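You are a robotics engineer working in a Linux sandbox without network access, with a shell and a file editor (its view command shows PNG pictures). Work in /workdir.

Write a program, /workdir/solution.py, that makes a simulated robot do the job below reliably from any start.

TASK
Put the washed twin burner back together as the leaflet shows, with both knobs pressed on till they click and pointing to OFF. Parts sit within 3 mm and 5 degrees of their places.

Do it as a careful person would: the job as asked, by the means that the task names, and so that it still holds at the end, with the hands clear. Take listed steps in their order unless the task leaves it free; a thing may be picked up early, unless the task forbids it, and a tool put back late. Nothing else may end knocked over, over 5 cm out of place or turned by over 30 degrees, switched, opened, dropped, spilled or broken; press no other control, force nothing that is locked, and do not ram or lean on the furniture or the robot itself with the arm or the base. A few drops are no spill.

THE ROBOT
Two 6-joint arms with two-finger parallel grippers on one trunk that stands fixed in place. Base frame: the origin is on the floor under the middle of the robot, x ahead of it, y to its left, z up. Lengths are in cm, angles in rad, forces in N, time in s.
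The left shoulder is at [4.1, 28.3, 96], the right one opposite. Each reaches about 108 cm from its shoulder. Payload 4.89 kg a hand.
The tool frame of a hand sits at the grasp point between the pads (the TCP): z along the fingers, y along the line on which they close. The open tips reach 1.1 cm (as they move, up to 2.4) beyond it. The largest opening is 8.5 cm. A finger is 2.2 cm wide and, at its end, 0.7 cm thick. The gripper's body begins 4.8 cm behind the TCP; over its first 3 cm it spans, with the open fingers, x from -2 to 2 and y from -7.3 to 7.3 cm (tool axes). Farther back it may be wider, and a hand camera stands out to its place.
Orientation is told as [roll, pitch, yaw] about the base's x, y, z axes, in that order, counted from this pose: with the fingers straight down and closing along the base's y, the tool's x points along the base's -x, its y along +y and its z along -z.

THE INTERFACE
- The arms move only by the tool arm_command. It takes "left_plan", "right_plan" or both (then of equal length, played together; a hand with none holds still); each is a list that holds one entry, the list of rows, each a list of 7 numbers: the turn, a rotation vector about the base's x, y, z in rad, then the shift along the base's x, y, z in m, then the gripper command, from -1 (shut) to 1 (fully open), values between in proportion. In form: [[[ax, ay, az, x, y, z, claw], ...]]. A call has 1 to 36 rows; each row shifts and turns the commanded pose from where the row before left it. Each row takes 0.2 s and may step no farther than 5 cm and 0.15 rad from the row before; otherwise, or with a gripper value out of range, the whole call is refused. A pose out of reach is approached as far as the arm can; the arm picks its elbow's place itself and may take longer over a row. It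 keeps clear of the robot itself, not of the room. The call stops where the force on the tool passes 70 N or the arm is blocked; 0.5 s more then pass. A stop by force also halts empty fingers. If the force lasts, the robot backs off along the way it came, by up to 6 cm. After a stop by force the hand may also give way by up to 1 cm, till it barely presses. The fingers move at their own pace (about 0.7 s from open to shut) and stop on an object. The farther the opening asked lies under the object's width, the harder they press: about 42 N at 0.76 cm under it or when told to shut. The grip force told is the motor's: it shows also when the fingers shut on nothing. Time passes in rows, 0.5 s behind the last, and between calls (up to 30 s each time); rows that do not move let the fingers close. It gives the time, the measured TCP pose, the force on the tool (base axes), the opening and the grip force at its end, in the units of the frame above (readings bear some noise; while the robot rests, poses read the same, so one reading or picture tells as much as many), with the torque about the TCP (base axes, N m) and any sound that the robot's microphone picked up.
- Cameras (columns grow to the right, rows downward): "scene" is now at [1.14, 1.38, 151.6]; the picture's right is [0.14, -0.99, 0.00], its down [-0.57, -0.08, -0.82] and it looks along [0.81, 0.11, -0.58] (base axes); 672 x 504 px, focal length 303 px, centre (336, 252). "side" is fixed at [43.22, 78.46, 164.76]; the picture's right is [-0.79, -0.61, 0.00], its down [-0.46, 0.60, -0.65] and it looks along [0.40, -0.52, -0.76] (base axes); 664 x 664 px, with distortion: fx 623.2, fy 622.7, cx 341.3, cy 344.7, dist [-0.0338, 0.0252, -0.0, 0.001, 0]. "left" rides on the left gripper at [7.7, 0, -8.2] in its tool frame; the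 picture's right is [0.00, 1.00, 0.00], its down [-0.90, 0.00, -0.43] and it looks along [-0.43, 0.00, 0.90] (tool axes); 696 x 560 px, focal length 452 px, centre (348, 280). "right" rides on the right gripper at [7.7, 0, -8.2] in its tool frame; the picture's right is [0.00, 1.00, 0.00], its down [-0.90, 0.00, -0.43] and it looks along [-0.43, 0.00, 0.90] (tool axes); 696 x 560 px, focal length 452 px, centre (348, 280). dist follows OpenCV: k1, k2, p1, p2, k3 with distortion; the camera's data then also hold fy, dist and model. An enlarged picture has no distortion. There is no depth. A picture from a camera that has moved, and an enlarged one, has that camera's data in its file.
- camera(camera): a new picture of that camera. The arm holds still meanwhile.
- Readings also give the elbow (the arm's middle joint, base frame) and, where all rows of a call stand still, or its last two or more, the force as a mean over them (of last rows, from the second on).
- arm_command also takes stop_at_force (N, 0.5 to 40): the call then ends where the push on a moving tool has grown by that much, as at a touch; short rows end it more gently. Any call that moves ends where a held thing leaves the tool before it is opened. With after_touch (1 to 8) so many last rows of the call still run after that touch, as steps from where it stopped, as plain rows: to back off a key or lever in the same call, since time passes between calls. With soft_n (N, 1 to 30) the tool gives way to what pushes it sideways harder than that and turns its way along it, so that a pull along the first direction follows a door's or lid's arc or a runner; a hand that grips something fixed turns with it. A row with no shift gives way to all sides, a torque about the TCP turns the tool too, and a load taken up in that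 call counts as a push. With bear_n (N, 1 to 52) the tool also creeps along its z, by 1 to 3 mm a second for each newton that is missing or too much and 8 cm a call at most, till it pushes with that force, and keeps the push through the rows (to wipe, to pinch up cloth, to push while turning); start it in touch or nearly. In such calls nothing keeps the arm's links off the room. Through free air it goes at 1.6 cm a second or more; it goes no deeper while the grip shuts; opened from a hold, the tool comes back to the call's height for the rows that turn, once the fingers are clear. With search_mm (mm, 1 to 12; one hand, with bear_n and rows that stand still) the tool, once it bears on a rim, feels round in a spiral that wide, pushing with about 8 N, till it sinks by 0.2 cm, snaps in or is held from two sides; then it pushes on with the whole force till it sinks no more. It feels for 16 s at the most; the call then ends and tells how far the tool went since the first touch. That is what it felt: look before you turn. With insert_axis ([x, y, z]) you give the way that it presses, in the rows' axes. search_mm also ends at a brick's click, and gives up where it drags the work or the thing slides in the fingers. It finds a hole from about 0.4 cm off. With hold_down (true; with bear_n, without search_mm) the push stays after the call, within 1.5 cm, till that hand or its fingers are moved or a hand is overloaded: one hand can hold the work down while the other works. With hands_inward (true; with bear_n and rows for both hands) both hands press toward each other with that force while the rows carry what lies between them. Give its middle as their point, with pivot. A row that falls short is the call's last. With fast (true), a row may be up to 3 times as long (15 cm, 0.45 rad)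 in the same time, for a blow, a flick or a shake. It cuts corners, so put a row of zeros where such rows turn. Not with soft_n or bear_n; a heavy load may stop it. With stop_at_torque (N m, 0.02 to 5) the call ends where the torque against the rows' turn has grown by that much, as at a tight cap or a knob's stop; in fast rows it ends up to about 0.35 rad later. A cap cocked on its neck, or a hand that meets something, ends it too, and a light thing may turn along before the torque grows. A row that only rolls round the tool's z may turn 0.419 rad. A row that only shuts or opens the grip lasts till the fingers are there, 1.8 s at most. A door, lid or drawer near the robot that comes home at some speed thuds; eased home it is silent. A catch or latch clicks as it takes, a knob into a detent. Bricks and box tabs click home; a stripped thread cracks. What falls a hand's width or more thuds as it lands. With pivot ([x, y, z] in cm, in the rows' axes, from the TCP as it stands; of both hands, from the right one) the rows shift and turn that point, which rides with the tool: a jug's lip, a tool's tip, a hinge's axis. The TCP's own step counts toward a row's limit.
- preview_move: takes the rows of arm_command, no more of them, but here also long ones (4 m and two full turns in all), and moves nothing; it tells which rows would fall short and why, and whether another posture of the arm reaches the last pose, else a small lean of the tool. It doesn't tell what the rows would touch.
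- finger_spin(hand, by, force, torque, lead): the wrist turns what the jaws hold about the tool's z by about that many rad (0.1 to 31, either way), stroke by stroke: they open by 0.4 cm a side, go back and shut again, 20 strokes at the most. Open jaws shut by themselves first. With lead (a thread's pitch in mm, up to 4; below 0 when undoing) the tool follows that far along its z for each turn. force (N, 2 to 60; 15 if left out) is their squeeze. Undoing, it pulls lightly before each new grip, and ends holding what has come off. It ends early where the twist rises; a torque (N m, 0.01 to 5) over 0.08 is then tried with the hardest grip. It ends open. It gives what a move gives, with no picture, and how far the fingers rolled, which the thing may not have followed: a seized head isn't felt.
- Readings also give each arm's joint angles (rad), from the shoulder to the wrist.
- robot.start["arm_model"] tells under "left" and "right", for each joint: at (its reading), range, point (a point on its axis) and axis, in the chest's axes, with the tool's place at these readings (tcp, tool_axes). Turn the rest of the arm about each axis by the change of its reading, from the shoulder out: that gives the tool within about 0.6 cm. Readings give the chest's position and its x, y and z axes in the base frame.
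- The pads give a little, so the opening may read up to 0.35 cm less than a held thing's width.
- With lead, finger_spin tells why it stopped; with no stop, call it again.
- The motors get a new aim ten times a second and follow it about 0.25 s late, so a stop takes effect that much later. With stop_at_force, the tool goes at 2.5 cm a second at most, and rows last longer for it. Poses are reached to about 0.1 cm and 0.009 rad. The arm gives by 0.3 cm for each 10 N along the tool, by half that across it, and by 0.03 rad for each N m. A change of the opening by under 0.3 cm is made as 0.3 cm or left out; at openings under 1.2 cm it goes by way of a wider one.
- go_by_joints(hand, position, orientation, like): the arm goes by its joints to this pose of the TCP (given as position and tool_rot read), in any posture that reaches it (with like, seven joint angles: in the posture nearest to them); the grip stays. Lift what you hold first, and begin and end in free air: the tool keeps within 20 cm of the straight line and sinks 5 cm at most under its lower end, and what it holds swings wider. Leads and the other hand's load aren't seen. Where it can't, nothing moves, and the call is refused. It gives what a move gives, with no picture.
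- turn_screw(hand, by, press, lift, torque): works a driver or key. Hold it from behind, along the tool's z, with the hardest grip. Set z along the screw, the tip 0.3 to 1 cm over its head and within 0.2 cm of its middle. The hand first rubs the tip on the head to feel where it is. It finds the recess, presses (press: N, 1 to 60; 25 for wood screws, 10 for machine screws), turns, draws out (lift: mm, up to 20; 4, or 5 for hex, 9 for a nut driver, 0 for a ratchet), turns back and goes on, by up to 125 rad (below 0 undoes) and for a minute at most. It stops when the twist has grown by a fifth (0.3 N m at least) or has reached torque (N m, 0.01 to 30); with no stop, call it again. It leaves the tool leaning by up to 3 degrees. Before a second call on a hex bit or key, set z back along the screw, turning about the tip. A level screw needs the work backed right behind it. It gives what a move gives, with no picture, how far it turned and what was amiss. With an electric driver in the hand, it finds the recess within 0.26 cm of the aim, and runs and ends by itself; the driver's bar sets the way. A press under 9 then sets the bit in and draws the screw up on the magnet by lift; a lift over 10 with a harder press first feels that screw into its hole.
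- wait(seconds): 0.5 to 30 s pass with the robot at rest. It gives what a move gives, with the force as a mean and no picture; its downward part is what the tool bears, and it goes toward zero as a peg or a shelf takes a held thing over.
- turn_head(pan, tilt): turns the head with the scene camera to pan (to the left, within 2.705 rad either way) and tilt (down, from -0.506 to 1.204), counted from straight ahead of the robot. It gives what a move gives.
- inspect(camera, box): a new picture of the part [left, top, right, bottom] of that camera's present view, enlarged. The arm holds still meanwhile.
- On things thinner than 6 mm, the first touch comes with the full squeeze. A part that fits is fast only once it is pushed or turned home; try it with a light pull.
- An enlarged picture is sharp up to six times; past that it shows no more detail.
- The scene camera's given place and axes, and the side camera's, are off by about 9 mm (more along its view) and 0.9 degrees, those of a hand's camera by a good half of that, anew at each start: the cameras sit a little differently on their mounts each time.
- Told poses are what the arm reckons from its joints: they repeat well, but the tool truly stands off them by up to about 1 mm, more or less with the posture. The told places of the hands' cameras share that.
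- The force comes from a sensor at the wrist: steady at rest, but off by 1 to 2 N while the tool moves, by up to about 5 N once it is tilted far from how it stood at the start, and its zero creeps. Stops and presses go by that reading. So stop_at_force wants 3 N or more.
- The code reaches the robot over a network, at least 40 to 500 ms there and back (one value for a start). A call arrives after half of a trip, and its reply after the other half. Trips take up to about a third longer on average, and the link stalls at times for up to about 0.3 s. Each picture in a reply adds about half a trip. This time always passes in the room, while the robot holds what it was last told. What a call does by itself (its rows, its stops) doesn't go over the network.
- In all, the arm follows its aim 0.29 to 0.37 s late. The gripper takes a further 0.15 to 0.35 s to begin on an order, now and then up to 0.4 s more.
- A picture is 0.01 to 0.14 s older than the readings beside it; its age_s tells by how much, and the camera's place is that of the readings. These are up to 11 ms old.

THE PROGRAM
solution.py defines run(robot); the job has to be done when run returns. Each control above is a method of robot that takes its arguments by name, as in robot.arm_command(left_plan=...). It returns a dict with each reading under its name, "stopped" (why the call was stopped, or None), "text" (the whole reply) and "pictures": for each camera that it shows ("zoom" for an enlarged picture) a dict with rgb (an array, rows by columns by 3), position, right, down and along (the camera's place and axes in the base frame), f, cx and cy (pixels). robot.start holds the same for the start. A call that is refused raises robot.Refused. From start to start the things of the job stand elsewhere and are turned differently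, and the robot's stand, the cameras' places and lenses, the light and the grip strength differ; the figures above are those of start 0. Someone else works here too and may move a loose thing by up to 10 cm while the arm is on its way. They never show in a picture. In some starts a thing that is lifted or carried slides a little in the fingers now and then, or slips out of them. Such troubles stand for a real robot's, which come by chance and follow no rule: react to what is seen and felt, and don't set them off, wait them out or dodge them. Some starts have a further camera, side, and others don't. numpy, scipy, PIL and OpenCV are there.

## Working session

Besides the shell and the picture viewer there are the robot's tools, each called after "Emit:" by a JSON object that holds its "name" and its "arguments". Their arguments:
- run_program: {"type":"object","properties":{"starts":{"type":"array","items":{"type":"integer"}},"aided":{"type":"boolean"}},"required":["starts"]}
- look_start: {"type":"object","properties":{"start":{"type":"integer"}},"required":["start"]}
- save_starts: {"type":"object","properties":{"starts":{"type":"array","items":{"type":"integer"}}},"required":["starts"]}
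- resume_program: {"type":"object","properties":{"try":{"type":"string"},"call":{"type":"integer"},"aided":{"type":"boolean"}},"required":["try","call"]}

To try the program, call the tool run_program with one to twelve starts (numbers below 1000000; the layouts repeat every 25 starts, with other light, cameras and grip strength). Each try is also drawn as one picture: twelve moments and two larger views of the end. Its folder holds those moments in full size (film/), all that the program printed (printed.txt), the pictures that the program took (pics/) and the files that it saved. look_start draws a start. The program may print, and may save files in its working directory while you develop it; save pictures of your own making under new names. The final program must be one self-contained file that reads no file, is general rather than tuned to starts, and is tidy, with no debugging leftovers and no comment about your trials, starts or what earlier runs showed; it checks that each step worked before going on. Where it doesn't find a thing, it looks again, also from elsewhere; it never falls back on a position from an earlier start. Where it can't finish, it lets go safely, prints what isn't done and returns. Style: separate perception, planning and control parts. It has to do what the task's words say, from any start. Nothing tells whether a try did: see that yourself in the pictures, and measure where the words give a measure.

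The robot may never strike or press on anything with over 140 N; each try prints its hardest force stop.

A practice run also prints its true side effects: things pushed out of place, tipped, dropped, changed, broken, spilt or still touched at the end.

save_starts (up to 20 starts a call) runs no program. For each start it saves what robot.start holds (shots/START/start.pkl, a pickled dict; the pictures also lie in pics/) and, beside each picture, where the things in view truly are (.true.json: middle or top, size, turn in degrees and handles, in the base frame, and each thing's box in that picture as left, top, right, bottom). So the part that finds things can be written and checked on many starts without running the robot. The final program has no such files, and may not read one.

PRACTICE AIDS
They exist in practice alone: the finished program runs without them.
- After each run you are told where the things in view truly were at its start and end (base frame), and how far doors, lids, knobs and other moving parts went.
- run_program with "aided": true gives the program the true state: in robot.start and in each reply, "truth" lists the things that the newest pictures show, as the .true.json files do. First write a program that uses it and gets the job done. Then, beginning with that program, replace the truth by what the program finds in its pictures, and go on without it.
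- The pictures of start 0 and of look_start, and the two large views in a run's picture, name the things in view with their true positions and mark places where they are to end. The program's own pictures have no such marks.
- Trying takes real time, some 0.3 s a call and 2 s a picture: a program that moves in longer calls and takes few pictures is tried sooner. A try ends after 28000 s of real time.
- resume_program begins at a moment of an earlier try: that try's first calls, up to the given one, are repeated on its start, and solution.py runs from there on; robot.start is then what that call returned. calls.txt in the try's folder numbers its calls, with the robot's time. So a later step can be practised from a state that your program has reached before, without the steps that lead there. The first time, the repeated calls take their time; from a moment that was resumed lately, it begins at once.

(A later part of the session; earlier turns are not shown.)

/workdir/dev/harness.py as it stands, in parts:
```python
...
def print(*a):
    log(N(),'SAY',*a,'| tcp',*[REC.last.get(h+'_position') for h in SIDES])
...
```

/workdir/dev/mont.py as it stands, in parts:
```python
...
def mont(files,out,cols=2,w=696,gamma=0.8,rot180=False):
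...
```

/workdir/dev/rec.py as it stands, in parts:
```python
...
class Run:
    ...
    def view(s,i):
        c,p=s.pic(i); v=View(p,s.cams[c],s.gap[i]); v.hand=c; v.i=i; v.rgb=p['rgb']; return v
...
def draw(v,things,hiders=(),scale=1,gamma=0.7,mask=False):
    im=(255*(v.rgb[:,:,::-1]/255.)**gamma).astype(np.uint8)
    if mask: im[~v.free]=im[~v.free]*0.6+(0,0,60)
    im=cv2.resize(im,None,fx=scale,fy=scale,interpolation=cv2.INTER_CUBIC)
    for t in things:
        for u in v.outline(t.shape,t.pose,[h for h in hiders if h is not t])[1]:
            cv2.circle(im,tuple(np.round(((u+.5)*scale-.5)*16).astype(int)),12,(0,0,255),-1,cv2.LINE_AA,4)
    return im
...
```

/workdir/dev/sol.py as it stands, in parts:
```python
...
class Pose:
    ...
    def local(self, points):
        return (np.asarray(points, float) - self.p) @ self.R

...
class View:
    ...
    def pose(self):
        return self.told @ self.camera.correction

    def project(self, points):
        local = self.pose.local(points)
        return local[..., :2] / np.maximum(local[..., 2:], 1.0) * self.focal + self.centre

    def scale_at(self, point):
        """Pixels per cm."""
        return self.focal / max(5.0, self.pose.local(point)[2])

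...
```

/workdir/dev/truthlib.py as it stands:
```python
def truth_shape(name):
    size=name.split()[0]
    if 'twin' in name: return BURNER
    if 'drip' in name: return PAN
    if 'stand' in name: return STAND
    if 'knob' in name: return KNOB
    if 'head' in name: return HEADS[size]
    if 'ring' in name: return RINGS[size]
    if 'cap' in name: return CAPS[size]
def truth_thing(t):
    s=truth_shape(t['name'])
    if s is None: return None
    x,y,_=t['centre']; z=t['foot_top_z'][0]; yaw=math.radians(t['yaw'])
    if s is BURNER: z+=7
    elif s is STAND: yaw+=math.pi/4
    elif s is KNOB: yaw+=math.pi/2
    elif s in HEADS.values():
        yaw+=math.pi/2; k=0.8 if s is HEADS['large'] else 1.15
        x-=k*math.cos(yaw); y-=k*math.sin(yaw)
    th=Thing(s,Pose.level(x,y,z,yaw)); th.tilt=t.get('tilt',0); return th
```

```bash
cd /workdir/dev; sed -n 261,520p src/e_control.py; cat harness.py; cat lg.sh
```

```text
        if found.support < Search.PLAUSIBLE:
            return False
        part = Thing(shape, found.pose)
        self.review(arm, latest, part)
        world.parts.append(part)
        for seat in self.seats:
            if not seat.part and seat.holds(part, self.burner_seen_by[arm.hand]):
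                seat.part = part
        return True

    def find_lost(self):
        missed = []
        while self.lost:
            shape, near = self.lost.pop(0)
            self.searches += 1
            if self.searches > self.SEARCHES or missed.count(shape) == 2:
                raise GivingUp(f"the {shape.name} cannot be found")
            if not self.seek(shape, near):
                missed.append(shape)
                self.lost.append((shape, near))

    def follow_burner(self, arm, views):
        """Notes where the burner is, with the parts in their seats, should it have been pushed."""
        world, known = self.world, self.burner_seen_by[arm.hand]
        found = fit(BURNER, known, views, upright(), world.parts) if views else Fit(known, 1.0, 0)
        if found.seen > 250 and found.support < 0.45:
            found = fit(BURNER, find_burner(views, world.table).pose, views, upright(3.0))
        if found.seen > 250 and found.support > 0.45 and np.linalg.norm(found.pose.p - known.p) > 0.25:
            move = Pose.level(*found.pose.p[:2], known.p[2], found.pose.yaw) @ known.inverse()
            self.burner_seen_by = {hand: move @ pose for hand, pose in self.burner_seen_by.items()}
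            for thing in [world.burner] + [seat.part for seat in self.seats if seat.part]:
                thing.pose = move @ thing.pose

    def review(self, arm, views, *newly_found):
        """Checks the known parts that show in these views; those that are not where they were count as lost."""
        known = self.world.things() + list(newly_found)
        for part in self.world.parts[::-1] if views else []:
            others, seats = [thing for thing in known if thing is not part], [s for s in self.seats if s.part is part]
            if in_sight(part, views, others):
                guess = locate(part.shape, part.pose.raised(self.height_bias(arm.hand)), views, 0.5, others).pose
                found = examine(part.shape, guess, views, others, RESTING if seats else LOOSE)
                if found.support < Search.PLAUSIBLE or not all(
                        seat.holds(Thing(part.shape, found.pose), self.burner_seen_by[arm.hand], 1.25) for seat in seats):
                    print(f"Looking again: the {part.shape.name} is not as it was.")
                    self.lose(part, part.middle)

    def inspect(self):
        """Checks the burner and what sits on it, half by half."""
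        self.inspection_due = False
        for x, _ in WELLS.values():
            place = self.world.burner.pose.apply((0.8 * x, -1.0, 0.0))
            arm = self.arm_near(place)
            views = self.look_round(arm, place, 30.0)
            self.follow_burner(arm, views)
            self.review(arm, views)
        self.find_lost()

    def height_bias(self, hand):
        """How much higher this arm takes things to be than the two arms do on average."""
        return self.burner_seen_by[hand].p[2] - BURNER_HEIGHT - self.world.table

    def sight_seat(self, arm, seat, view):
        """The burner's pose and the pose in which the held part enters its seat, from the picture that shows the part."""
        burner, held = self.burner_seen_by[arm.hand], Thing(seat.shape, view.tool @ arm.load.pose)
        if seat.guide:
            guide = seat.guide.part
            guess = Pose.level(*(burner @ seat.guide.place).p, guide.pose.yaw)
            found = locate(guide.shape, guess, [view], 0.5, self.world.things(guide) + [held])
            entry = Pose.level(*found.pose.p[:2], (burner @ seat.place).p[2], (burner @ seat.place).yaw)
        else:
            guide = self.world.burner
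            found = fit(BURNER, burner, [view], leeway((0.3, 0.3, 0.03), (0.001, 0.001, 0.002)), self.world.parts + [held])
            burner, entry = found.pose, found.pose @ seat.place
        if found.support < 0.3:
            self.inspection_due = True
            raise Mishap(f"the {guide.shape.name} is not where it was")
        return burner, entry

    # ---- handling parts

    def pick(self, arm, part, transfer):
        shape, grasp, others = part.shape, transfer.grasp, self.world.things(part)
        arm.claw = 2 * grasp.opening / FULL_GAP - 1
        self.travel(arm, transfer.pick.raised(LIFT))
        above = locate(shape, part.pose.raised(self.height_bias(arm.hand)), [arm.look()], 1.5, others)
        if above.support < 0.4:
            raise Mishap(f"the {shape.name} is not where it was")
        turn = wrap(above.pose.yaw - part.pose.yaw) if shape.keyed and part.pose.lean < 0.45 else 0.0
        tool = Pose(about_z(turn), above.pose.apply(shape.middle)) @ transfer.pick.shifted(-part.middle)
        arm.go(within_reach(arm.hand, tool.raised(arm.tool.p[2] - tool.p[2] - 0.3), slack=0.6), tool.raised(LIFT - 1.0))
        if arm.feel_down(tool.p[2]) > 0.3:
            raise Mishap(f"the fingers met something over the {shape.name}")
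        close = locate(shape, above.pose, [arm.look()], 0.6, others)
        if close.support < 0.25 or np.linalg.norm(close.pose.p - above.pose.p) > 0.45:
            raise Mishap(f"the {shape.name} has moved")
        arm.set_gap(0.0)
        if arm.gap < 0.1 or abs(arm.gap - grasp.width) > 0.45:
            raise Mishap(f"the {shape.name} is not between the fingers")
        arm.load, arm.least_gap = Thing(shape, arm.tool.inverse() @ close.pose), max(0.1, arm.gap - 0.8)
        self.world.parts.remove(part)

    def set_down(self, arm, tool, opening):
        self.travel(arm, tool)
        arm.feel_down(tool.p[2] + self.height_bias(arm.hand) - 0.1)
        arm.let_go(opening)

    def insert(self, arm, tool):
        """Lowers the held part into its seat, where the tool is to end at this pose."""
        shape = arm.load.shape
        held = (tool @ arm.load.pose).apply(shape.hull)
        arm.settle(tool.raised(0.3 - clearance(held, Terrain(self.world).tight)))
        arm.heard_click = False
        if arm.feel_down(tool.p[2]) > (0.6 if shape is KNOB else 0.4):
            arm.feel_round()
            if arm.tool.p[2] - tool.p[2] > (1.1 if shape is KNOB else 0.5 if shape.small else 0.7):
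                raise Mishap(f"the {shape.name} does not go down")

    @staticmethod
    def press_home(arm, tool):
        """Presses the knob on, no harder than it takes for it to click."""
        for force in (18.0, 32.0):
            if not arm.heard_click:
                arm.feel_down(tool.p[2] - 1.4, force=force)
        if not arm.heard_click:
            raise Mishap("the knob did not click")
        arm.go(arm.aim.raised(max(0.0, tool.p[2] - arm.aim.p[2])))

    def centre(self, arm, place):
        """Slides the part, which is down in its seat, to the middle of the play that it has there."""
        error = (place.p - arm.tool.apply(arm.load.pose.p)) * (1, 1, 0)
        if np.linalg.norm(error) > 0.1:
            arm.follow([arm.aim.shifted(error)] * 2, stop_at_force=5.0)

    def put_in_seat(self, arm, transfer, seat):
        shape = seat.shape
        stand_off = min(7.0, 2 * shape.waist.outer) * ahead(transfer.place)
        self.travel(arm, transfer.place.raised(2.4).shifted(-stand_off))
        view = arm.look()
        beside = measure_load(arm.load, view)
        if beside.support < 0.3:
            raise Mishap(f"the {shape.name} is not in the hand as it should be")
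        arm.load.pose = beside.pose
        burner, entry = self.sight_seat(arm, seat, view)
        self.travel(arm, seated_tool(entry, arm.load, transfer.place))
        over = measure_load(arm.load, arm.look())
        if over.support > 0.7 * beside.support:
            arm.load.pose = over.pose
        tool = seated_tool(entry, arm.load, transfer.place)
        self.insert(arm, tool)
        if shape is KNOB:
            self.press_home(arm, tool)
        else:
            self.centre(arm, burner @ seat.place)
        released = arm.tool @ arm.load.pose
        arm.let_go(transfer.grasp.opening)
        views, others = [arm.look()], self.world.things()
        guess = best_turn(shape, Pose.level(*released.p[:2], entry.p[2], released.yaw), views, others)
        found = fit(shape, guess, views, RESTING, others, reaches=(0.2, 0.1, 0.07))
        if found.support < 0.4 or not seat.holds(Thing(shape, found.pose), burner):
            raise Mishap(f"the {shape.name} does not sit right")
        seat.part = Thing(shape, Pose.level(*found.pose.p[:2], entry.p[2] - self.height_bias(arm.hand), found.pose.yaw))
        self.world.parts.append(seat.part)

    def carry_out(self, part, transfer, seat=None):
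        """One transfer. Unless it ends with the part in its seat, the part is looked for afresh."""
        arm, at_work = self.use(transfer.hand), transfer.pick
        try:
            self.pick(arm, part, transfer)
            at_work = transfer.place
            if transfer.direct:
                self.put_in_seat(arm, transfer, seat)
                return
            self.set_down(arm, transfer.place, transfer.grasp.opening)
        except Mishap as mishap:
            print(f"Looking again: {mishap}.")
            if not isinstance(mishap, Slip):
                self.world.failures.append(at_work)
            self.clear_hand(arm, transfer)
        self.lose(part, part.middle if part in self.world.parts else (arm.tool @ transfer.grasp.tool.inverse()).p)
        self.find_lost()

    def clear_hand(self, arm, transfer):
        """Puts back what the hand still holds, and draws the open fingers out."""
        if arm.load:
            with contextlib.suppress(Mishap):
                self.set_down(arm, transfer.pick, transfer.grasp.opening)
                return
        with contextlib.suppress(Mishap):
            arm.let_go(transfer.grasp.opening)

    # ---- the order of work

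    def open_seats(self):
        """The empty seats of the first step that is not done."""
        return next(filter(None, ([seat for seat in step if not seat.part] for step in self.steps)), [])

    def loose_parts(self, shape):
        return [part for part in self.world.parts if part.shape is shape and all(s.part is not part for s in self.seats)]

    def choose(self, seats):
        """The part, its transfer and its seat to begin with, from the easiest pairing; no transfer if there is none."""
        if seats[0].shape is not seats[-1].shape:
            seats = seats[:1]
        options = []
        for parts in itertools.permutations(self.loose_parts(seats[0].shape), len(seats)):
            goals = [self.world.burner.pose @ seat.place for seat in seats]
            plans = [plan_transfer(self.world, part, goal) for part, goal in zip(parts, goals)]
            effort = sum((plan.cost if plan else 100.0) + 0.03 * np.linalg.norm(part.pose.p - goal.p)
                         for part, plan, goal in zip(parts, plans, goals))
            options += [(effort, -part.pose.p[2], part, plan, seat) for part, plan, seat in zip(parts, plans, seats) if plan]
        return min(options, key=lambda option: option[:2])[2:] if options else (None, None, seats[0])

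    def look_afresh(self, shape):
        """Maps the table again, and searches it for the loose parts of this shape."""
        views = self.look_everywhere()
        for part in self.loose_parts(shape):
            found = Search(shape, views, self.world, part).anyhow(self.world.workspace)
            self.lose(part, found.pose.p if found.support > Search.PLAUSIBLE else part.middle)
        self.find_lost()
        map_table(self.world, views)

    def run(self):
        self.survey()
        self.find_lost()
        for _ in range(3):
            early = plan_early_move(self.world, self.steps)
            if not early:
                break
            self.carry_out(*early)
        while self.open_seats():
            part, transfer, seat = self.choose(self.open_seats())
            seat.attempts += 1 if transfer else 4
            if seat.attempts > self.ATTEMPTS:
                raise GivingUp(f"the {seat.shape.name} " + ("does not get into its place" if transfer else "cannot be taken"))
            if transfer:
                self.carry_out(part, transfer, seat)
            else:
                self.look_afresh(seat.shape)
            if self.inspection_due or not self.open_seats():
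                self.inspect()


def run(robot):
    job = Assembly(robot)
    try:
        job.run()
        print("The burner is assembled.")
    except (GivingUp, Mishap) as reason:
        print(f"Stopped: {reason}. Not in place: {', '.join(seat.shape.name for seat in job.seats if not seat.part)}.")
    for arm in job.arms.values():
        with contextlib.suppress(Mishap):
            arm.park()
# ---- development harness
import pickle, time, traceback, sys, os
LOG=[]
def log(*a):
    s=' '.join(str(np.round(x,3)) if isinstance(x,(float,np.ndarray,np.floating)) else str(x) for x in a); LOG.append(s)
class Recorder:
    def __init__(s,robot):
        s._r=robot; s.start=robot.start; s.Refused=robot.Refused; s.calls=[]; s.last=robot.start; s.truth={}; s.note(robot.start)
    def note(s,rep):
        s.seen=rep.get('truth',getattr(s,'seen',None))
        for t in rep.get('truth') or []: s.truth[(t['name'],tuple(t['centre']))]=t
    def __getattr__(s,name):
        def call(**kw):
            dropped=name=='arm_command' and inject(kw)
            rep=getattr(s._r,name)(**kw); s.note(rep)
            if dropped: rep=dict(rep); rep['stopped']='INJECTED: left the tool'
            r=dict(rep); r['pictures']={k:{a:b for a,b in p.items() if a!='rgb'} for k,p in rep.get('pictures',{}).items()}
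            s.calls.append((name,kw,r))
            if 'left_position' in rep: s.last=rep
            snd=[l for l in rep.get('text','').split('\n') if 'heard' in l.lower()]
            if name=='arm_command' and ((rep['stopped'] and 'stop_at_force' not in kw) or snd): log(f'   #{len(s.calls)}',str(rep['stopped'])[:150],snd)
            return rep
        return call
REC=None
JOB=None
def inject(kw): return False
_init=Assembly.__init__
def _keep(s,robot):
    global JOB
    JOB=s; _init(s,robot)
Assembly.__init__=_keep
def near_truth(shape,p):
    c=[t for t in map(truth_thing,REC.seen or []) if t and t.shape is shape]
    return min(c,key=lambda t:np.linalg.norm(t.pose.p-p),default=None)
def vs_truth(shape,pose):
    t=near_truth(shape,pose.p)
    if t is None: return ''
    return f"err {np.round(pose.p-t.pose.p,2)}"+(f" yaw {math.degrees(wrap(pose.yaw-t.pose.yaw,2*math.pi/shape.symmetry)):.1f}" if shape.keyed else '')+f" tilt {t.tilt}"
def wrap_fn(name,after):
    g=globals(); f=g[name]
    def w(*a,**k):
        r=f(*a,**k); after(r,*a,**k); return r
    g[name]=w
def wrap_m(cls,name,before=None,after=None):
    f=getattr(cls,name)
    def w(*a,**k):
        c=before(*a,**k) if before else None
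        r=f(*a,**k)
        if after: after(r,c,*a,**k)
        return r
    setattr(cls,name,w)
N=lambda:f'#{len(REC.calls)}'
wrap_fn('calibrate',lambda r,cam,*a:log(N(),'calib',cam.correction.step_from(Pose()),'sup',round(r.support,2),vs_truth(BURNER,r.pose)))
wrap_fn('find_burner',lambda r,*a:log(N(),'burner',(r.pose.p.round(1),round(r.pose.yaw,3),round(r.support,2))))
wrap_fn('locate',lambda r,s,g,*a,**k:not k and not _rev[0] and log('  ',N(),'locate',s.name,'d',r.pose.p-g.p,'sup',round(r.support,2),r.seen,vs_truth(s,r.pose)))
wrap_fn('measure_load',lambda r,l,v:log('  ',N(),'load d',r.pose.step_from(l.pose),'sup',round(r.support,2),r.seen,'gap',v.gap,vs_truth(l.shape,v.tool@r.pose)))
def raw_truth(shape): return [(t['centre'],t['yaw'],t['tilt']) for t in REC.seen or [] if truth_shape(t['name']) is shape]
wrap_m(Assembly,'carry_out',before=lambda s,part,tr,seat=None:log(N(),'PICK',part.shape.name,tr.hand,'tilt',round(math.asin(tr.pick.R[2,0]),2),round(math.asin(tr.place.R[2,0]),2),'D,q',np.round(arm_posture(tr.hand,tr.pick)[:2],2),np.round(arm_posture(tr.hand,tr.place)[:2],2),'cost',round(tr.cost,1),'' if tr.direct else 'RELAY','at',part.pose.p.round(1)))
wrap_m(Assembly,'sight_seat',after=lambda r,c,s,arm,seat,v:log('  ',N(),'seat d',r[1].p-(s.burner_seen_by[arm.hand]@seat.place).p))
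for _n in ('anyhow','upright_on_table'):
  wrap_m(Search,_n,before=lambda *a,**k:time.process_time(),after=lambda r,c,s,*a,**k:log('  ',N(),'search',s.shape.name,'merit',round(r.support,2),r.seen,'mid',r.pose.apply(s.shape.middle).round(2),'lean',round(math.degrees(r.pose.lean)),'cpu',round(time.process_time()-c),raw_truth(s.shape) if a else vs_truth(s.shape,r.pose)))
_rev=[0]
wrap_m(Assembly,'review',before=lambda *a:_rev.__setitem__(0,1),after=lambda *a:_rev.__setitem__(0,0))
wrap_fn('examine',lambda r,s,*a:_rev[0] and log('  ',N(),'review',s.name,'merit',round(r.support,2),r.seen,vs_truth(s,r.pose)))
wrap_m(Assembly,'centre',before=lambda s,arm,p:arm.tool.p,after=lambda r,c,s,arm,p:np.linalg.norm(arm.tool.p-c)>0 and log('  ',N(),'centre',arm.tool.p-c,arm.reading[arm.hand+'_force'],(arm.reading['stopped'] or '')[:20]))
wrap_m(Assembly,'follow_burner',before=lambda s,*a:s.world.burner.pose,after=lambda r,c,s,*a:c is not s.world.burner.pose and log(N(),'SAY burner moved',s.world.burner.pose.step_from(c)))
wrap_m(Arm,'settle',before=lambda *a:len(REC.calls),after=lambda r,c,s,tool:log('  ',N(),'settle n',len(REC.calls)-c,'err',(s.tool.apply(s.load.middle)-tool.apply(s.load.middle)),'rot',s.tool.step_from(tool)[3:]))
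wrap_m(Arm,'feel_down',after=lambda r,c,s,h,**k:log('  ',N(),'down left',round(r,2),'F',s.reading[s.hand+'_force'],(s.reading['stopped'] or '')[:20],(k,s.heard_click) if k else ''))
wrap_m(Arm,'feel_round',before=lambda s:s.tool.p,after=lambda r,c,s:log('  ',N(),'ROUND',s.tool.p-c,[l for l in s.reading['text'].splitlines() if ':' not in l[:22] or 'stop' in l][:3]))
def _holds(r,c,s,part,b,*a):
    o=(b@s.place).inverse()@part.pose
    if part.shape is s.shape and np.linalg.norm(o.p)<2: log('  ',N(),'holds',r,o.p,'lean',round(math.degrees(o.lean),1),'yaw',round(math.degrees(wrap(o.yaw,2*math.pi/s.shape.symmetry)),1) if s.shape.keyed else '',vs_truth(part.shape,part.pose))
wrap_m(Seat,'holds',after=_holds)
def print(*a):
    log(N(),'SAY',*a,'| tcp',*[REC.last.get(h+'_position') for h in SIDES])
_run=run
def run(robot):
    global REC
    REC=Recorder(robot); t0=time.time()
    try: _run(REC)
    except Exception: log(traceback.format_exc()[-900:])
    finally:
        st=dict(robot.start); st['pictures']={k:{a:b for a,b in p.items() if a!='rgb'} for k,p in st['pictures'].items()}
        pickle.dump((st,REC.calls),open('rec.pkl','wb'))
        log('calls',len(REC.calls),'real',round(time.time()-t0),'cpu',round(time.process_time()))
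        open('log.txt','w').write('\n'.join(LOG)+'\n'); sys.stdout.write('\n'.join([l[:110] for l in LOG if 'SAY' in l][-1:]+LOG[-2:-1]*('Traceback' in LOG[-2])+LOG[-1:])[-900:])
#!/bin/bash
# lg.sh run from to : compact log between two call numbers
awk -v a=$2 -v b=$3 '{ if (match($0,/#[0-9]+/)) { n=substr($0,RSTART+1,RLENGTH-1)+0 } if (n>=a && n<=b) print }' /workdir/runs/$1/log.txt | sed -E 's/ +/ /g; s/D,q.*cost/cost/; s/gap ([0-9.]+) /g\1 /; s/\| tcp.*//; s/\["left joints.*//; s/\["right joints.*//; s/\[ /[/g; s/ \]/]/g; s/stopped in row.*/STOP/; s/burner //; s/flame //' | cut -c1-${4:-150}
```

View /workdir/start0/pics/000_side.png

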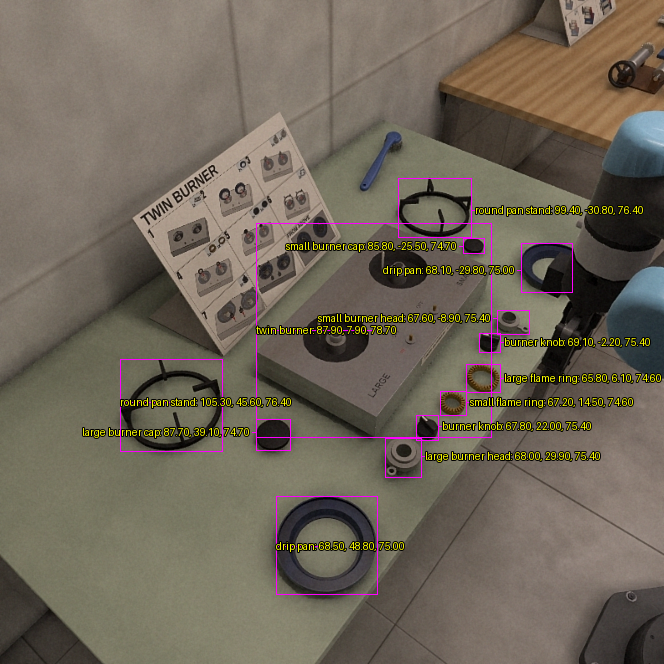

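```bash
cd /workdir; ls runs | tail -30; cat dev/t32.py; cat dev/t28.py; cat dev/drops.py
```

```text
011_start4
011_start5
011_start6
011_start7
011_start8
012_start0
012_start1
012_start15
012_start16
012_start17
012_start18
012_start19
012_start2
012_start20
012_start21
012_start22
012_start9
013_start1
013_start14
013_start16
013_start17
013_start2
013_start20
013_start23
013_start9
014_start22
015_start10
015_start16
015_start22
015_start5
import glob,re,sys
for f in sorted(glob.glob('/workdir/runs/%s_start*/log.txt'%sys.argv[1])):
    out=[]; last=None
    for l in open(f):
        if 'SAY' in l and 'assembled' not in l:
            m=re.search(r'(again|Stopped): (?:the )?(.*?)\. ',l); 
            if m: out.append('\n ' + re.search(r'#\d+',l)[0]+' '+m[2].replace('burner ','').replace('flame ','').replace(' out of the fingers','')[:34]); last=1
        m=re.search(r'search .* merit (\S+) \d+ mid \[(.*?)\] lean (\d+) cpu \d+ (\[.*\])$',l)
        if m and last:
            p=[float(x) for x in m[2].split()]; T=eval(m[4]); t=min(T,key=lambda t:sum((a-b)**2 for a,b in zip(t[0],p))) if T else None
            out.append(' (%s %s/%s z%.0f%s)'%(m[1],m[3],t[2] if t else '?',p[2],'' if t and sum((a-b)**2 for a,b in zip(t[0],p))<4 else ' X'))
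        if 'PICK' in l and 'RELAY' in l: out.append(' R'+re.search(r'cost (\d+)',l)[1])
    s=''.join(out).split('\n'); print(f.split('/')[3],';'.join(x[:110] for x in s if not re.fullmatch(r' #\d+ .* slipped \(0\.[789]\d* [0-3]/[0-3] z\d+\)',x))[:int(sys.argv[2])],'| plain',sum(bool(re.fullmatch(r' #\d+ .* slipped \(0\.[789]\d* [0-3]/[0-3] z\d+\)',x)) for x in s))
import glob,re,sys,numpy as np,collections
D=collections.defaultdict(list); C=collections.defaultdict(list)
for f in sorted(glob.glob('/workdir/runs/%s_start*/log.txt'%sys.argv[1])):
    cur=None; st=0
    for l in open(f):
        k=re.search(r'PICK (.*?) (left|right) tilt (\S+)',l)
        if k: cur=k[1]; st=0; info=''
        if 'settle' in l: st=1
        m=re.search(r'down left (\S+)',l)
        if m and st==1: info+=' left '+m[1]; C[cur].append(float(m[1])); st=2
        m=re.search(r'(ROUND|centre) (\[.*?\])',l)
        if m: info+=' '+m[1]+re.sub(' +',' ',m[2])
        m=re.search(r'holds (\w+) \[(.*?)\] lean (\S+) yaw (\S*)',l)
        if m and st:
            o=np.array(m[2].split(),float); st=0; D[cur].append([np.hypot(*o[:2]),o[2],float(m[3]),float(m[4] or 0)])
            if np.hypot(*o[:2])>0.15 or m[1]=='False' or 'ROUND' in info: print(f.split('/')[3][9:],cur,m[1],o,m[3],m[4],info)
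for k,v in D.items(): v=np.array(v); print(k,len(v),'xy %.2f max %.2f z %.2f..%.2f lean max %.1f yaw max %.1f'%(v[:,0].mean(),v[:,0].max(),v[:,1].min(),v[:,1].max(),v[:,2].max(),abs(v[:,3]).max()),'left',np.percentile(C[k],[10,50,80,100]).round(2))
# ---- practice drops: the fingers open at a random moment of a carry, to exercise the recovery
RATE=0.012
_rng=None; _count={}
def inject(kw):
    global _rng
    if _rng is None: _rng=np.random.default_rng(int(np.asarray(REC.start['pictures']['left']['rgb']).sum()))
    for h,arm in JOB.arms.items():
        if h+'_plan' in kw and arm.load and 'stop_at_force' not in kw and 'bear_n' not in kw:
            rows=kw[h+'_plan'][0]; z=arm.aim.p[2]+np.cumsum([r[5] for r in rows])*100
            if _count.get(arm.load.shape,0)>=2 or len(rows)<5: return False
            for k in range(len(rows)):
                if _rng.random()<RATE*(3 if z[k]>JOB.world.table+6 else 0.3):
                    rows=[list(r) for r in rows[:k+2]]+[[0.0]*7]*2
                    rows=[r if i<k else r[:6]+[float(min(1,2*(arm.gap+1.2)/FULL_GAP-1))] for i,r in enumerate(rows)]
                    kw[h+'_plan']=[rows[-36:] if len(rows)<=36 else rows[:36]]; _count[arm.load.shape]=_count.get(arm.load.shape,0)+1
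                    return True
    return False
```

```bash
cd /workdir/dev; ./lg.sh 013_start14 150 330 190 | grep -E "SAY|search|PICK" | head -50; cat t31.py; cat t27.py; cat rec.py
```

```text
 #155 search large head merit 0.81 927 mid [65.8 39.63 75.17] lean 180 cpu 13 [([65.2, 40.2, 75.4], -128.0, 180)]
#155 PICK large head left tilt 1.05 -1.15 cost 24.9 RELAY at [65.8 39.6 76.7]
#162 SAY Looking again: the large head slipped out of the fingers. 
 #170 search large head merit 0.76 642 mid [64.22 39.67 75.27] lean 180 cpu 37 [([64.4, 40.5, 75.4], 175.0, 180)]
#170 PICK large head left tilt 1.05 -1.15 cost 22.7 RELAY at [64.2 39.7 76.8]
 #186 search large head merit 0.93 739 mid [63.62 32.81 75.52] lean 0 cpu 9 [([64.5, 33.2, 75.4], -67.0, 0)]
#186 PICK large head left tilt 0.45 0.45 cost 0.2 at [63.6 32.8 73.9]
#201 PICK small head right tilt 0.6 0.6 cost 1.3 at [71.1 -8.2 73.9]
#212 SAY Looking again: the small head slipped out of the fingers. 
 #220 search small head merit 0.97 521 mid [94.13 4.36 82.68] lean 18 cpu 44 [([95.2, 4.6, 82.8], -80.0, 19)]
#220 PICK small head left tilt 0.9 0.6 cost 1.5 at [94.6 4.3 81.2]
#229 SAY Looking again: the small head slipped out of the fingers. 
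 #237 search small head merit 0.19 386 mid [100.81 -2.37 82.71] lean 15 cpu 38 [([91.6, 3.3, 81.3], -68.0, 90)]
 #262 search small head merit 0.67 114 mid [58.88 78.69 76.31] lean 67 cpu 30 [([91.6, 3.3, 81.3], -68.0, 90)]
 #269 search small head merit 0.34 489 mid [58.88 87.95 76.25] lean 124 cpu 21 [([91.6, 3.3, 81.3], -68.0, 90)]
 #276 search small head merit 0.25 370 mid [91.12 3.2 80.98] lean 91 cpu 41 [([91.6, 3.3, 81.3], -68.0, 90)]
#276 SAY Looking again: the large head is not as it was. 
 #301 search small head merit 0.89 115 mid [63.14 85.24 76.24] lean 58 cpu 41 [([91.6, 3.3, 81.3], -68.0, 90)]
 #308 search large head merit 0.95 681 mid [91.71 26.32 82.12] lean 0 cpu 13 [([92.6, 26.5, 82.0], -83.0, 0)]
#308 PICK small head left tilt 0.75 -0.25 cost 20.1 RELAY at [63.1 83.9 75.4]
#310 SAY Looking again: the small head is not where it was. 
 #318 search small head merit 0.27 486 mid [71.74 91.09 76.09] lean 63 cpu 16 [([91.6, 3.3, 81.3], -68.0, 90)]
from t8 import *
ims=[]
for a in sys.argv[1:]:
    name,part,upto=a.split(':'); r=Run(name); best=[]
    for i in [i for i in sorted(r.file) if i<=int(upto)][-14:]:
        c,pic=list(r.calls[i-1][2]['pictures'].items())[0]; cam=told_pose(pic)
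        for t in r.calls[i-1][2].get('truth') or []:
            if part.replace('_',' ') in t['name']:
                l=cam.local(np.array(t['centre']))
                if l[2]>0 and abs(l[0]/l[2])<0.45 and -0.45<l[1]/l[2]<0.25: best.append((l[2],i,t))
    for d,i,t in sorted(best,key=lambda b:b[0])[:2]:
        v=r.view(i); u=v.project(np.array(t['centre'])).astype(int); R=int(v.scale_at(np.array(t['centre']))*8); print(name,i,t['centre'],t['tilt'])
        im=cv2.copyMakeBorder(draw(v,[],gamma=0.6),300,300,300,300,0); ims.append(cv2.resize(im[u[1]-R+300:u[1]+R+300,u[0]-R+300:u[0]+R+300],(360,360)))
mont(ims,'/workdir/view/m.png',4,360,1.0)
from picks import *
from multiprocessing import Pool
SEATED=leeway((0.5, 0.5, 0.2), (0.04, 0.04, 0.1))
def one(n):
    r=Run(n); w,V,T=world_of(r); L=open(r.d+'/log.txt').read().split('\n'); out=[]
    last=max(int(re.search(r'#(\d+)',l)[1]) for l in L if 'PICK' in l)
    ends=sorted({int(re.search(r'#(\d+)',l)[1]) for l in L if ' review ' in l and int(re.search(r'#(\d+)',l)[1])>last})
    bias={h:float(re.search(r'err \[(.*?)\]',l)[1].split()[2]) for h,l in zip(SIDES,[l for l in L if ' calib ' in l])}
    for e in ends[:3]:
        idx=[i for i in sorted(r.file) if i<=e][-3:]; views=[r.view(i) for i in idx]; T={}
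        for i in idx:
            for t in r.truth(i): T[t.shape.name,tuple(t.pose.p.round(0))]=t
        T=list(T.values())
        for t in T: t.pose=t.pose.raised(bias[views[0].hand])
        for t in T:
            o=[x for x in T if x is not t]
            if t.shape is BURNER or not in_sight(t,views,o): continue
            g=locate(t.shape,t.pose,views,0.5,o); f=examine(t.shape,g.pose,views,o); s=fit(t.shape,g.pose,views,SEATED,o,(0.1,0.07))
            out.append((n[9:],e,t.shape.name,g.seen,round(g.support,2),round(f.support,2),round(s.support,2),round(f.pose.lean,3),round(s.pose.lean,3),g.pose.p-t.pose.p,f.pose.p-t.pose.p))
    return out
if __name__=='__main__':
    R=sum(Pool(2).map(one,RUNS),[])
    for nm in sorted({r[2] for r in R}):
        S=[r for r in R if r[2]==nm]; print(nm,len(S),'level sup %.2f min %.2f'%(np.mean([r[4] for r in S]),min(r[4] for r in S)),'free-level max %.2f'%max(r[5]-r[4] for r in S),'lean max',max(r[7] for r in S),max(r[8] for r in S))
    for r in R:
        if r[7]>0.035 or r[4]<0.6 or r[5]-r[4]>0.08: print(*r)
import sys,pickle,glob,json,cv2,numpy as np
sys.path.insert(0,'/workdir/dev')
from sol import *
exec(open('/workdir/dev/truthlib.py').read())
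class Run:
    def __init__(s,d):
        s.d=d=d if d.startswith('/') else '/workdir/runs/'+d
        s.start,s.calls=pickle.load(open(d+'/rec.pkl','rb'))
        files=[f for f in sorted(glob.glob(d+'/pics/*.png'),key=lambda f:int(f.split('/')[-1].split('_')[0])) if not f.split('/')[-1].startswith('000_')]
        s.file={}; k=0; s.gap={}; g={'left':8.5,'right':8.5}
        for i,(n,kw,r) in enumerate(s.calls,1):
            for h in g: g[h]=r.get(h+'_finger_gap',g[h])
            for c in r['pictures']:
                s.file[i]=files[k]; k+=1; s.gap[i]=g.get(c); assert c in s.file[i],(i,c,s.file[i])
        s.cams={}
        for h in g:
            tool=Pose(Rotation.from_euler('xyz',s.start[h+'_tool_rot']).as_matrix()@FINGERS_DOWN,s.start[h+'_position'])
            s.cams[h]=Camera(s.start['pictures'][h],tool)
        import re
        try:
            for h,l in zip(SIDES,[l for l in open(d+'/log.txt') if ' calib ' in l]):
                s.cams[h].correction=Pose().nudged(np.array(re.search(r'calib \[(.*?)\]',l).group(1).split(),float))
        except FileNotFoundError: pass
    def pic(s,i):
        c,p=list(s.calls[i-1][2]['pictures'].items())[0]; p=dict(p); p['rgb']=cv2.imread(s.file[i])[:,:,::-1].copy(); return c,p
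    def view(s,i):
        c,p=s.pic(i); v=View(p,s.cams[c],s.gap[i]); v.hand=c; v.i=i; v.rgb=p['rgb']; return v
    def truth(s,i): return [t for t in map(truth_thing,s.calls[i-1][2].get('truth') or []) if t]
def draw(v,things,hiders=(),scale=1,gamma=0.7,mask=False):
    im=(255*(v.rgb[:,:,::-1]/255.)**gamma).astype(np.uint8)
    if mask: im[~v.free]=im[~v.free]*0.6+(0,0,60)
    im=cv2.resize(im,None,fx=scale,fy=scale,interpolation=cv2.INTER_CUBIC)
    for t in things:
        for u in v.outline(t.shape,t.pose,[h for h in hiders if h is not t])[1]:
            cv2.circle(im,tuple(np.round(((u+.5)*scale-.5)*16).astype(int)),12,(0,0,255),-1,cv2.LINE_AA,4)
    return im
from mont import mont
```

```bash
cd /workdir/dev; ./lg.sh 013_start2 0 400 190 | grep -E "SAY|search|PICK" | tail -14; ./lg.sh 013_start9 0 400 190 | grep -E "SAY|search|PICK" | tail -14;  ./lg.sh 015_start5 0 400 170 | tail -32
```

```text
#71 PICK large head left tilt 0.45 0.45 cost 5.8 RELAY at [73.3 34.2 74.]
#79 SAY Looking again: the large head slipped out of the fingers. 
 #87 search large head merit 0.95 733 mid [70.94 33.24 75.57] lean 0 cpu 12 [([70.9, 34.0, 75.4], 3.0, 0)]
#87 PICK large head left tilt 0.45 0.45 cost 0.2 at [70.9 33.2 74.]
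#94 SAY Looking again: the large head slipped out of the fingers. 
 #102 search large head merit 0.4 245 mid [80.22 19.17 82.53] lean 180 cpu 42 [([73.4, 22.1, 76.7], -13.0, 97)]
 #108 search large head merit 0.63 768 mid [74.11 22.42 76.92] lean 98 cpu 68 [([73.4, 22.1, 76.7], -13.0, 97)]
#108 SAY Looking again: the knob is not as it was. 
 #114 search knob merit 0.99 696 mid [68. 23.79 74.65] lean 0 cpu 6 [([68.0, 23.7, 75.4], 159.0, 0), ([72.9, 0.0, 75.4], -152.0, 0)]
 #139 search large head merit 0.68 110 mid [65.3 85.46 76.79] lean 60 cpu 21 [([73.4, 22.1, 76.7], -13.0, 97)]
 #146 search large head merit 0.32 608 mid [62.76 74.85 76.92] lean 74 cpu 18 [([73.4, 22.1, 76.7], -13.0, 97)]
 #171 search large head merit 0.52 744 mid [74.09 22.44 77.05] lean 97 cpu 44 [([73.4, 22.1, 76.7], -13.0, 97)]
 #178 search large head merit 0.36 853 mid [73.33 21.63 78.35] lean 87 cpu 66 [([73.4, 22.1, 76.7], -13.0, 97)]
#178 SAY Stopped: the large head cannot be taken. Not in place: large burner head, small burner head, large ring, small flame ring, large burner cap, small burner cap, pan stand, pan stand, 
 #297 search small ring merit 0.41 357 mid [87.1 0.94 81.78] lean 93 cpu 8 [([88.0, 1.2, 80.2], -148.0, 90)]
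#297 PICK small ring left tilt 0.9 0.85 cost 38.2 RELAY at [86.8 1.5 81.8]
#299 SAY Looking again: the small ring is not where it was. 
 #307 search small ring merit 0.55 269 mid [87.65 1.33 81.6] lean 89 cpu 8 [([88.0, 1.2, 80.2], -148.0, 90)]
 #313 search small ring merit 0.44 665 mid [88.23 1.35 81.92] lean 76 cpu 9 [([88.0, 1.2, 80.2], -148.0, 90)]
#313 PICK small ring left tilt -0.75 0.55 cost 22.8 RELAY at [88.6 0.8 81.8]
#315 SAY Looking again: the small ring is not where it was. 
 #323 search small ring merit 0.4 241 mid [87.45 1.72 82.17] lean 109 cpu 7 [([88.0, 1.2, 80.2], -148.0, 90)]
 #329 search small ring merit 0.49 620 mid [88.69 1.62 81.61] lean 91 cpu 9 [([88.0, 1.2, 80.2], -148.0, 90)]
#329 PICK small ring left tilt 0.9 -0.65 cost 25.4 RELAY at [89. 1.1 81.6]
#335 SAY Looking again: the small ring is not between the fingers. 
 #343 search small ring merit 0.59 270 mid [87.72 1.34 81.68] lean 89 cpu 8 [([88.1, 1.2, 80.2], -147.0, 90)]
 #349 search small ring merit 0.46 664 mid [88.06 1.26 81.84] lean 76 cpu 10 [([88.1, 1.2, 80.2], -147.0, 90)]
#349 SAY Stopped: the small ring does not get into its place. Not in place: small flame ring, large cap, small burner cap, pan stand, pan stand, knob, knob. 
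 #36 search large cap merit 0.95 420 mid [93.9 44.68 74.96] lean 0 cpu 1 err [0.1 0.08 -0.02] tilt 0
 #36 search small cap merit 0.97 324 mid [86.29 -13.92 74.96] lean 0 cpu 1 err [-0.01 0.18 -0.02] tilt 0
 #36 search pan stand merit 0.91 693 mid [104.46 -26.77 74.43] lean 0 cpu 3 err [0.06 0.23 -0.02] yaw 0.6 tilt 0
 #36 search pan stand merit 0.88 447 mid [111.52 59.2 74.43] lean 0 cpu 2 err [0.12 0. -0.02] yaw 0.1 tilt 0
 #36 search knob merit 0.91 902 mid [73.21 -0.27 74.63] lean 0 cpu 4 err [-0.09 0.23 -0.02] yaw -0.2 tilt 0
 #36 search knob merit 0.81 920 mid [74.35 29.19 74.63] lean 0 cpu 3 err [0.15 -0.01 -0.02] yaw 0.5 tilt 0
#36 PICK knob left tilt -0.15 -0.15 cost 0.4 at [74.3 29.2 74.]
 #39 locate knob d [0.032 -0.064 -0.028] sup 0.96 235 err [0.18 -0.08 -0.04] yaw 1.2 tilt 0
 #41 down left -0.03 F [1.9, -0.9, -0.4] 
 #42 locate knob d [0.035 -0.013 0.013] sup 0.91 188 err [0.21 -0.09 -0.03] yaw -0.5 tilt 0
 #45 load d [0.01 -0.013 -0.082 0.003 0.009 -0.014] sup 0.89 120 g0.99 err [0.15 -0.07 0.09] yaw -1.4 tilt 0
 #45 seat d [0.022 -0.047 0.023]
 #47 load d [0.006 -0.002 0.004 0. 0.003 -0.003] sup 0.91 120 g0.99 err [0.13 -0.01 0.06] yaw -0.6 tilt 0
 #48 settle n 1 err [-0.002 0.001 0.001] rot [-0. -0.001 -0.]
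 #49 down left 0.18 F [1.0, -1.2, 0.5] STOP
 #50 STOP
 #50 down left 1.46 F [1.7, -0.8, 0.8] STOP
 #54 holds True [0.075 -0.01 -0.104] lean 1.2 yaw -0.3 err [0.23 -0.03 -0.1] yaw -0.8 tilt 0
#54 PICK knob left tilt 0.1 0.1 cost 0.1 at [73.2 -0.3 74.]
 #56 locate knob d [0.158 -0.246 -0.033] sup 0.99 234 err [0.07 -0.01 -0.05] yaw -1.2 tilt 0
 #58 down left -0.04 F [0.8, 0.0, -0.4] 
 #59 locate knob d [0.03 -0.011 -0.01] sup 0.89 177 err [0.1 -0.02 -0.06] yaw -1.0 tilt 0
 #62 load d [0.035 -0.067 -0.126 0.006 0.008 0.004] sup 0.87 106 g0.99 err [0.11 -0.02 0.1] yaw 0.5 tilt 1
 #62 seat d [0.029 -0.018 0.01]
 #64 load d [0.004 -0.003 -0. 0.002 0.007 0.003] sup 0.9 105 g0.99 err [0.1 -0.07 0.1] yaw -0.2 tilt 1
 #66 settle n 2 err [0.016 0.01 -0.061] rot [-0.002 -0.003 -0.002]
 #67 down left 0.25 F [0.3, -0.2, 1.4] 
 #68 STOP
 #68 down left 1.48 F [2.1, -0.5, 0.1] STOP
 #72 holds True [0.033 0.015 -0.094] lean 1.0 yaw 1.0 err [0.11 0.02 -0.11] yaw 1.4 tilt 0
#72 SAY The is assembled. 
calls 73 real 196 cpu 40
```

```bash
cd /workdir/dev; cat > t33.py <<'EOF'
from rec import *
r=Run(sys.argv[1]); a,b=int(sys.argv[2]),int(sys.argv[3]); P=np.array(eval(sys.argv[4])); ims=[]
for i in [i for i in sorted(r.file) if a<=i<=b]:
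    v=r.view(i); l=v.pose.local(P); u=v.project(P)
    if l[2]>0 and 0<u[0]<696 and 0<u[1]<560:
        im=draw(v,[],gamma=0.7); cv2.circle(im,tuple(u.astype(int)),int(v.scale_at(P)*4),(0,0,255),1); cv2.putText(im,str(i),(10,30),0,1,(0,255,255),2); ims.append(im)
print(len(ims)); mont(ims[:6],'/workdir/view/m.png',3,464,1.0)
EOF
python3 t33.py 013_start14 276 301 "[63.14,85.24,76.24]"; cat mont.py; cat t8.py; cat picks.py
```

```text
1
import sys,cv2,numpy as np,os
def mont(files,out,cols=2,w=696,gamma=0.8,rot180=False):
    ims=[]
    for f in files:
        im=cv2.imread(f) if isinstance(f,str) else f
        if rot180: im=im[::-1,::-1]
        h=int(w*560/696)
        s=min(w/im.shape[1],h/im.shape[0])
        im=cv2.resize(im,None,fx=s,fy=s,interpolation=cv2.INTER_AREA if s<1 else cv2.INTER_CUBIC)
        c=np.zeros((h,w,3),np.uint8); c[:min(h,im.shape[0]),:min(w,im.shape[1])]=im[:h,:w]
        c=(255*(c/255.)**gamma).astype(np.uint8)
        if isinstance(f,str): cv2.putText(c,os.path.basename(f),(4,14),0,0.5,(0,255,255),1)
        ims.append(c)
    while len(ims)%cols: ims.append(ims[0]*0)
    cv2.imwrite(out,np.vstack([np.hstack(ims[i:i+cols]) for i in range(0,len(ims),cols)]))
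if __name__=='__main__':
    mont(sys.argv[5:],sys.argv[1],int(sys.argv[2]),int(sys.argv[3]),float(sys.argv[4]))
from rec import *
import time
np.set_printoptions(precision=2,suppress=True,linewidth=160)
def world_of(r):
    idx=sorted(r.file)[:17 if r.d.split("runs/")[1]>="011" else 16][-16:]; V=[r.view(i) for i in idx]
    w=World(); T={}
    for i in idx:
        for t in r.truth(i): T[(t.shape.name,tuple(t.pose.p.round(1)))]=t
    T=list(T.values()); b=[t for t in T if t.shape is BURNER][0]
    w.burner=Thing(BURNER,fit(BURNER,b.pose,V[:6],upright(3.0)).pose); w.table=w.burner.pose.p[2]-7
    for k in (0,8): learn_colours(V[k].camera,V[k:k+6],w)
    return w,V,T
if __name__=='__main__':
  for name in sys.argv[1:]:
    r=Run(name); w,V,T=world_of(r); t0=time.time()
    map_table(w,V); out=[]
    for seats in leaflet_steps():
        for seat in seats:
            f=Search(seat.shape,V,w).upright_on_table() if hasattr(Search,'upright_on_table') else Search(seat.shape,V,w).run(w.tabletop&(w.heights()<w.table+3),leaning=False)
            t=min([t for t in T if t.shape is seat.shape],key=lambda t:np.linalg.norm(t.pose.p-f.pose.p))
            yaw=math.degrees(wrap(f.pose.yaw-t.pose.yaw,2*math.pi/seat.shape.symmetry)) if seat.shape.keyed else 0
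            bad=np.linalg.norm(f.pose.p-t.pose.p)>0.45 or abs(yaw)>4 or f.pose.lean>0.01
            out.append('%.2f'%f.support+('!(%s %s lean %.0f yaw %.0f)'%(seat.shape.name,f.pose.p-t.pose.p,math.degrees(f.pose.lean),yaw) if bad else ''))
            if f.support>0.5: w.parts.append(Thing(seat.shape,f.pose))
    print(name,' '.join(out),'t %.0f'%(time.time()-t0),flush=True)
from t8 import *
import re
def pick_cases(name):
    """per transfer: close picture, tool after the grip, load pictures"""
    r=Run(name); r.world=world_of(r)[0]; L=open(r.d+'/log.txt').read().split('\n'); out=[]; bias={}
    for h,l in zip(SIDES,[l for l in L if ' calib ' in l]): bias[h]=float(re.search(r'err \[(.*?)\]',l)[1].split()[2])
    for l in L:
        k=re.search(r'#(\d+) PICK (.*?) (left|right) tilt (\S+)',l); m=re.search(r'#(\d+) load d',l)
        if k: c=dict(run=r,n=int(k[1]),name=k[2],hand=k[3],tilt=float(k[4]),loads=[],bias=bias[k[3]]); out.append(c)
        if m: c['loads'].append(int(m[1]))
    for c in out:
        if not c['loads']: continue
        c['close']=[i for i in sorted(r.file) if i<c['loads'][0]][-1]
        rep=r.calls[c['close']][2]; h=c['hand']
        c['tool']=Pose(Rotation.from_euler('xyz',rep[h+'_tool_rot']).as_matrix()@FINGERS_DOWN,rep[h+'_position'])
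        c['truth']=min([t for t in r.truth(c['close']) if t.shape.name==c['name']],key=lambda t:np.linalg.norm(t.pose.p-c['tool'].p))
        if c['truth'].tilt<=1: yield c
def truth_at(c,i,v): return min([t for t in c['run'].truth(i) if t.shape.name==c['name']],key=lambda t:np.linalg.norm(t.pose.p-v.tool.p))
RUNS=['011_start%d'%s for s in (3,4,5,6,7,8,10,11,12,13)]+['012_start%d'%s for s in (0,15,18,19,21,22)]
```

View /workdir/view/m.png

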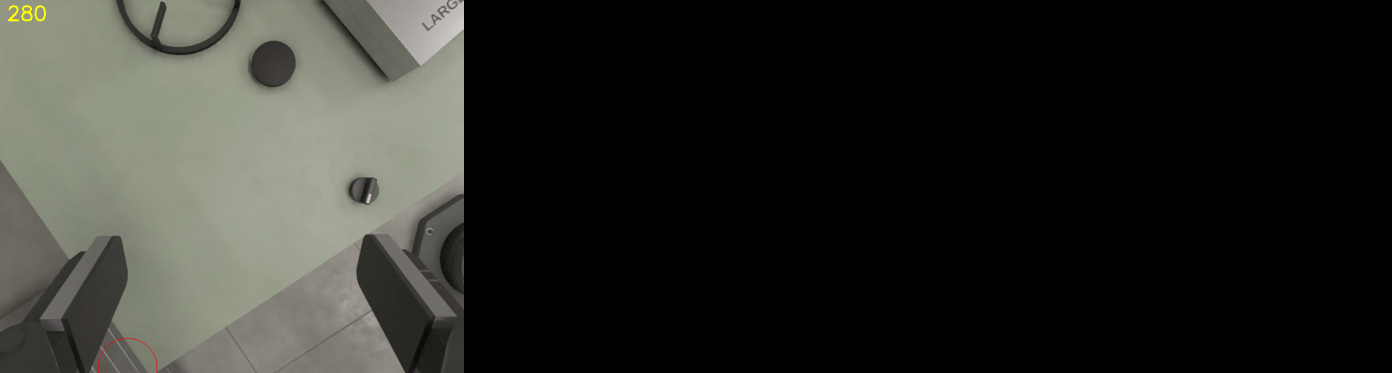

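```bash
cd /workdir/dev; cp -r src src_v4; cat ed.py; cat t29.py | head -40; cat plan_test.py; cat truthlib.py
```

```text
def sub(p,*pairs):
    p='/workdir/dev/'+p; s=open(p).read()
    for a,b in pairs:
        assert s.count(a)==1,(p,a,s.count(a)); s=s.replace(a,b)
    open(p,'w').write(s)
from t8 import *
r=Run('013_start16'); idx=[i for i in sorted(r.file) if 3<i<=15]; r.cams['left'].correction=Pose(); V=[r.view(i) for i in idx]
g=Pose.level(90.2,19.3,81.8,-1.441); mont([draw(v,[Thing(BURNER,g)]) for v in V],'/workdir/view/m.png',3,480,1.0)
cam=V[0].camera
for reaches in [(1.5,),(1.5,1.0),(1.5,1.0,0.6),(1.0,0.6,0.3,0.15,0.08),(0.6,0.6,0.3,0.15,0.08)]:
    cam.correction=Pose(); f=fit(BURNER,g,V,upright(3.0),reaches=reaches,camera=cam); print(reaches,f.pose.p,round(f.pose.yaw,3),round(f.support,2),cam.correction.step_from(Pose())*(1,1,1,57,57,57))
import sys,json,glob,time; sys.path.insert(0,'/workdir/dev')
t0=time.time()
from sol import *
print('import',time.time()-t0)
exec(open('/workdir/dev/truthlib.py').read())
def layout(n):
    seen=[]
    for k in (n,n+25):
      for f in glob.glob(f'/workdir/shots/{k}/pics/*.true.json') if k==n else []:
        for t in json.load(open(f))['things']:
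            if not any(t['name']==u['name'] and t['centre']==u['centre'] for u in seen): seen.append(t)
    w=World(); w.table=74.; th=[x for x in map(truth_thing,seen) if x]
    w.burner=[t for t in th if t.shape is BURNER][0]; w.parts=[t for t in th if t.shape is not BURNER]
    xy=TABLE_GRID.xy; w.tabletop=(xy[...,0]>58)&(xy[...,0]<125)&(xy[...,1]>-48)&(xy[...,1]<78)
    b=w.burner.pose.p; w.clutter=30.*((np.abs(xy[...,1]-b[1])<20)&(xy[...,0]>max(b[0]+22.5,112)))
    return w
if __name__=='__main__':
  for n in map(int,sys.argv[1:]):
    w=layout(n); out=[]; t0=time.time()
    for step in leaflet_steps():
        for seat in step:
            goal=w.burner.pose@seat.place
            c=[p for p in w.parts if p.shape is seat.shape and not any(s.part is p for s in step)]
            if not c: out.append('--'); continue
            p=min(c,key=lambda p:np.linalg.norm(p.pose.p-goal.p)) if seat is step[1] or len(c)==1 else (max if goal.p[1]>w.burner.pose.p[1] else min)(c,key=lambda p:p.pose.p[1])
            r=plan_transfer(w,p,goal)
            if r is None: out.append('NONE')
            else:
                tr=r;cost=r.cost; tilt=math.acos(-tr.pick.R[2,2])
                out.append(f"{tr.hand[0].upper()}{tilt:.2f}{'' if r.direct else '*'}/{cost:.1f}"[:].replace('0.','.'))
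            p.pose=goal; seat.part=p
    print(n,len(w.parts),' '.join(out),f'{time.time()-t0:.0f}s',flush=True)
def truth_shape(name):
    size=name.split()[0]
    if 'twin' in name: return BURNER
    if 'drip' in name: return PAN
    if 'stand' in name: return STAND
    if 'knob' in name: return KNOB
    if 'head' in name: return HEADS[size]
    if 'ring' in name: return RINGS[size]
    if 'cap' in name: return CAPS[size]
def truth_thing(t):
    s=truth_shape(t['name'])
    if s is None: return None
    x,y,_=t['centre']; z=t['foot_top_z'][0]; yaw=math.radians(t['yaw'])
    if s is BURNER: z+=7
    elif s is STAND: yaw+=math.pi/4
    elif s is KNOB: yaw+=math.pi/2
    elif s in HEADS.values():
        yaw+=math.pi/2; k=0.8 if s is HEADS['large'] else 1.15
        x-=k*math.cos(yaw); y-=k*math.sin(yaw)
    th=Thing(s,Pose.level(x,y,z,yaw)); th.tilt=t.get('tilt',0); return th
```

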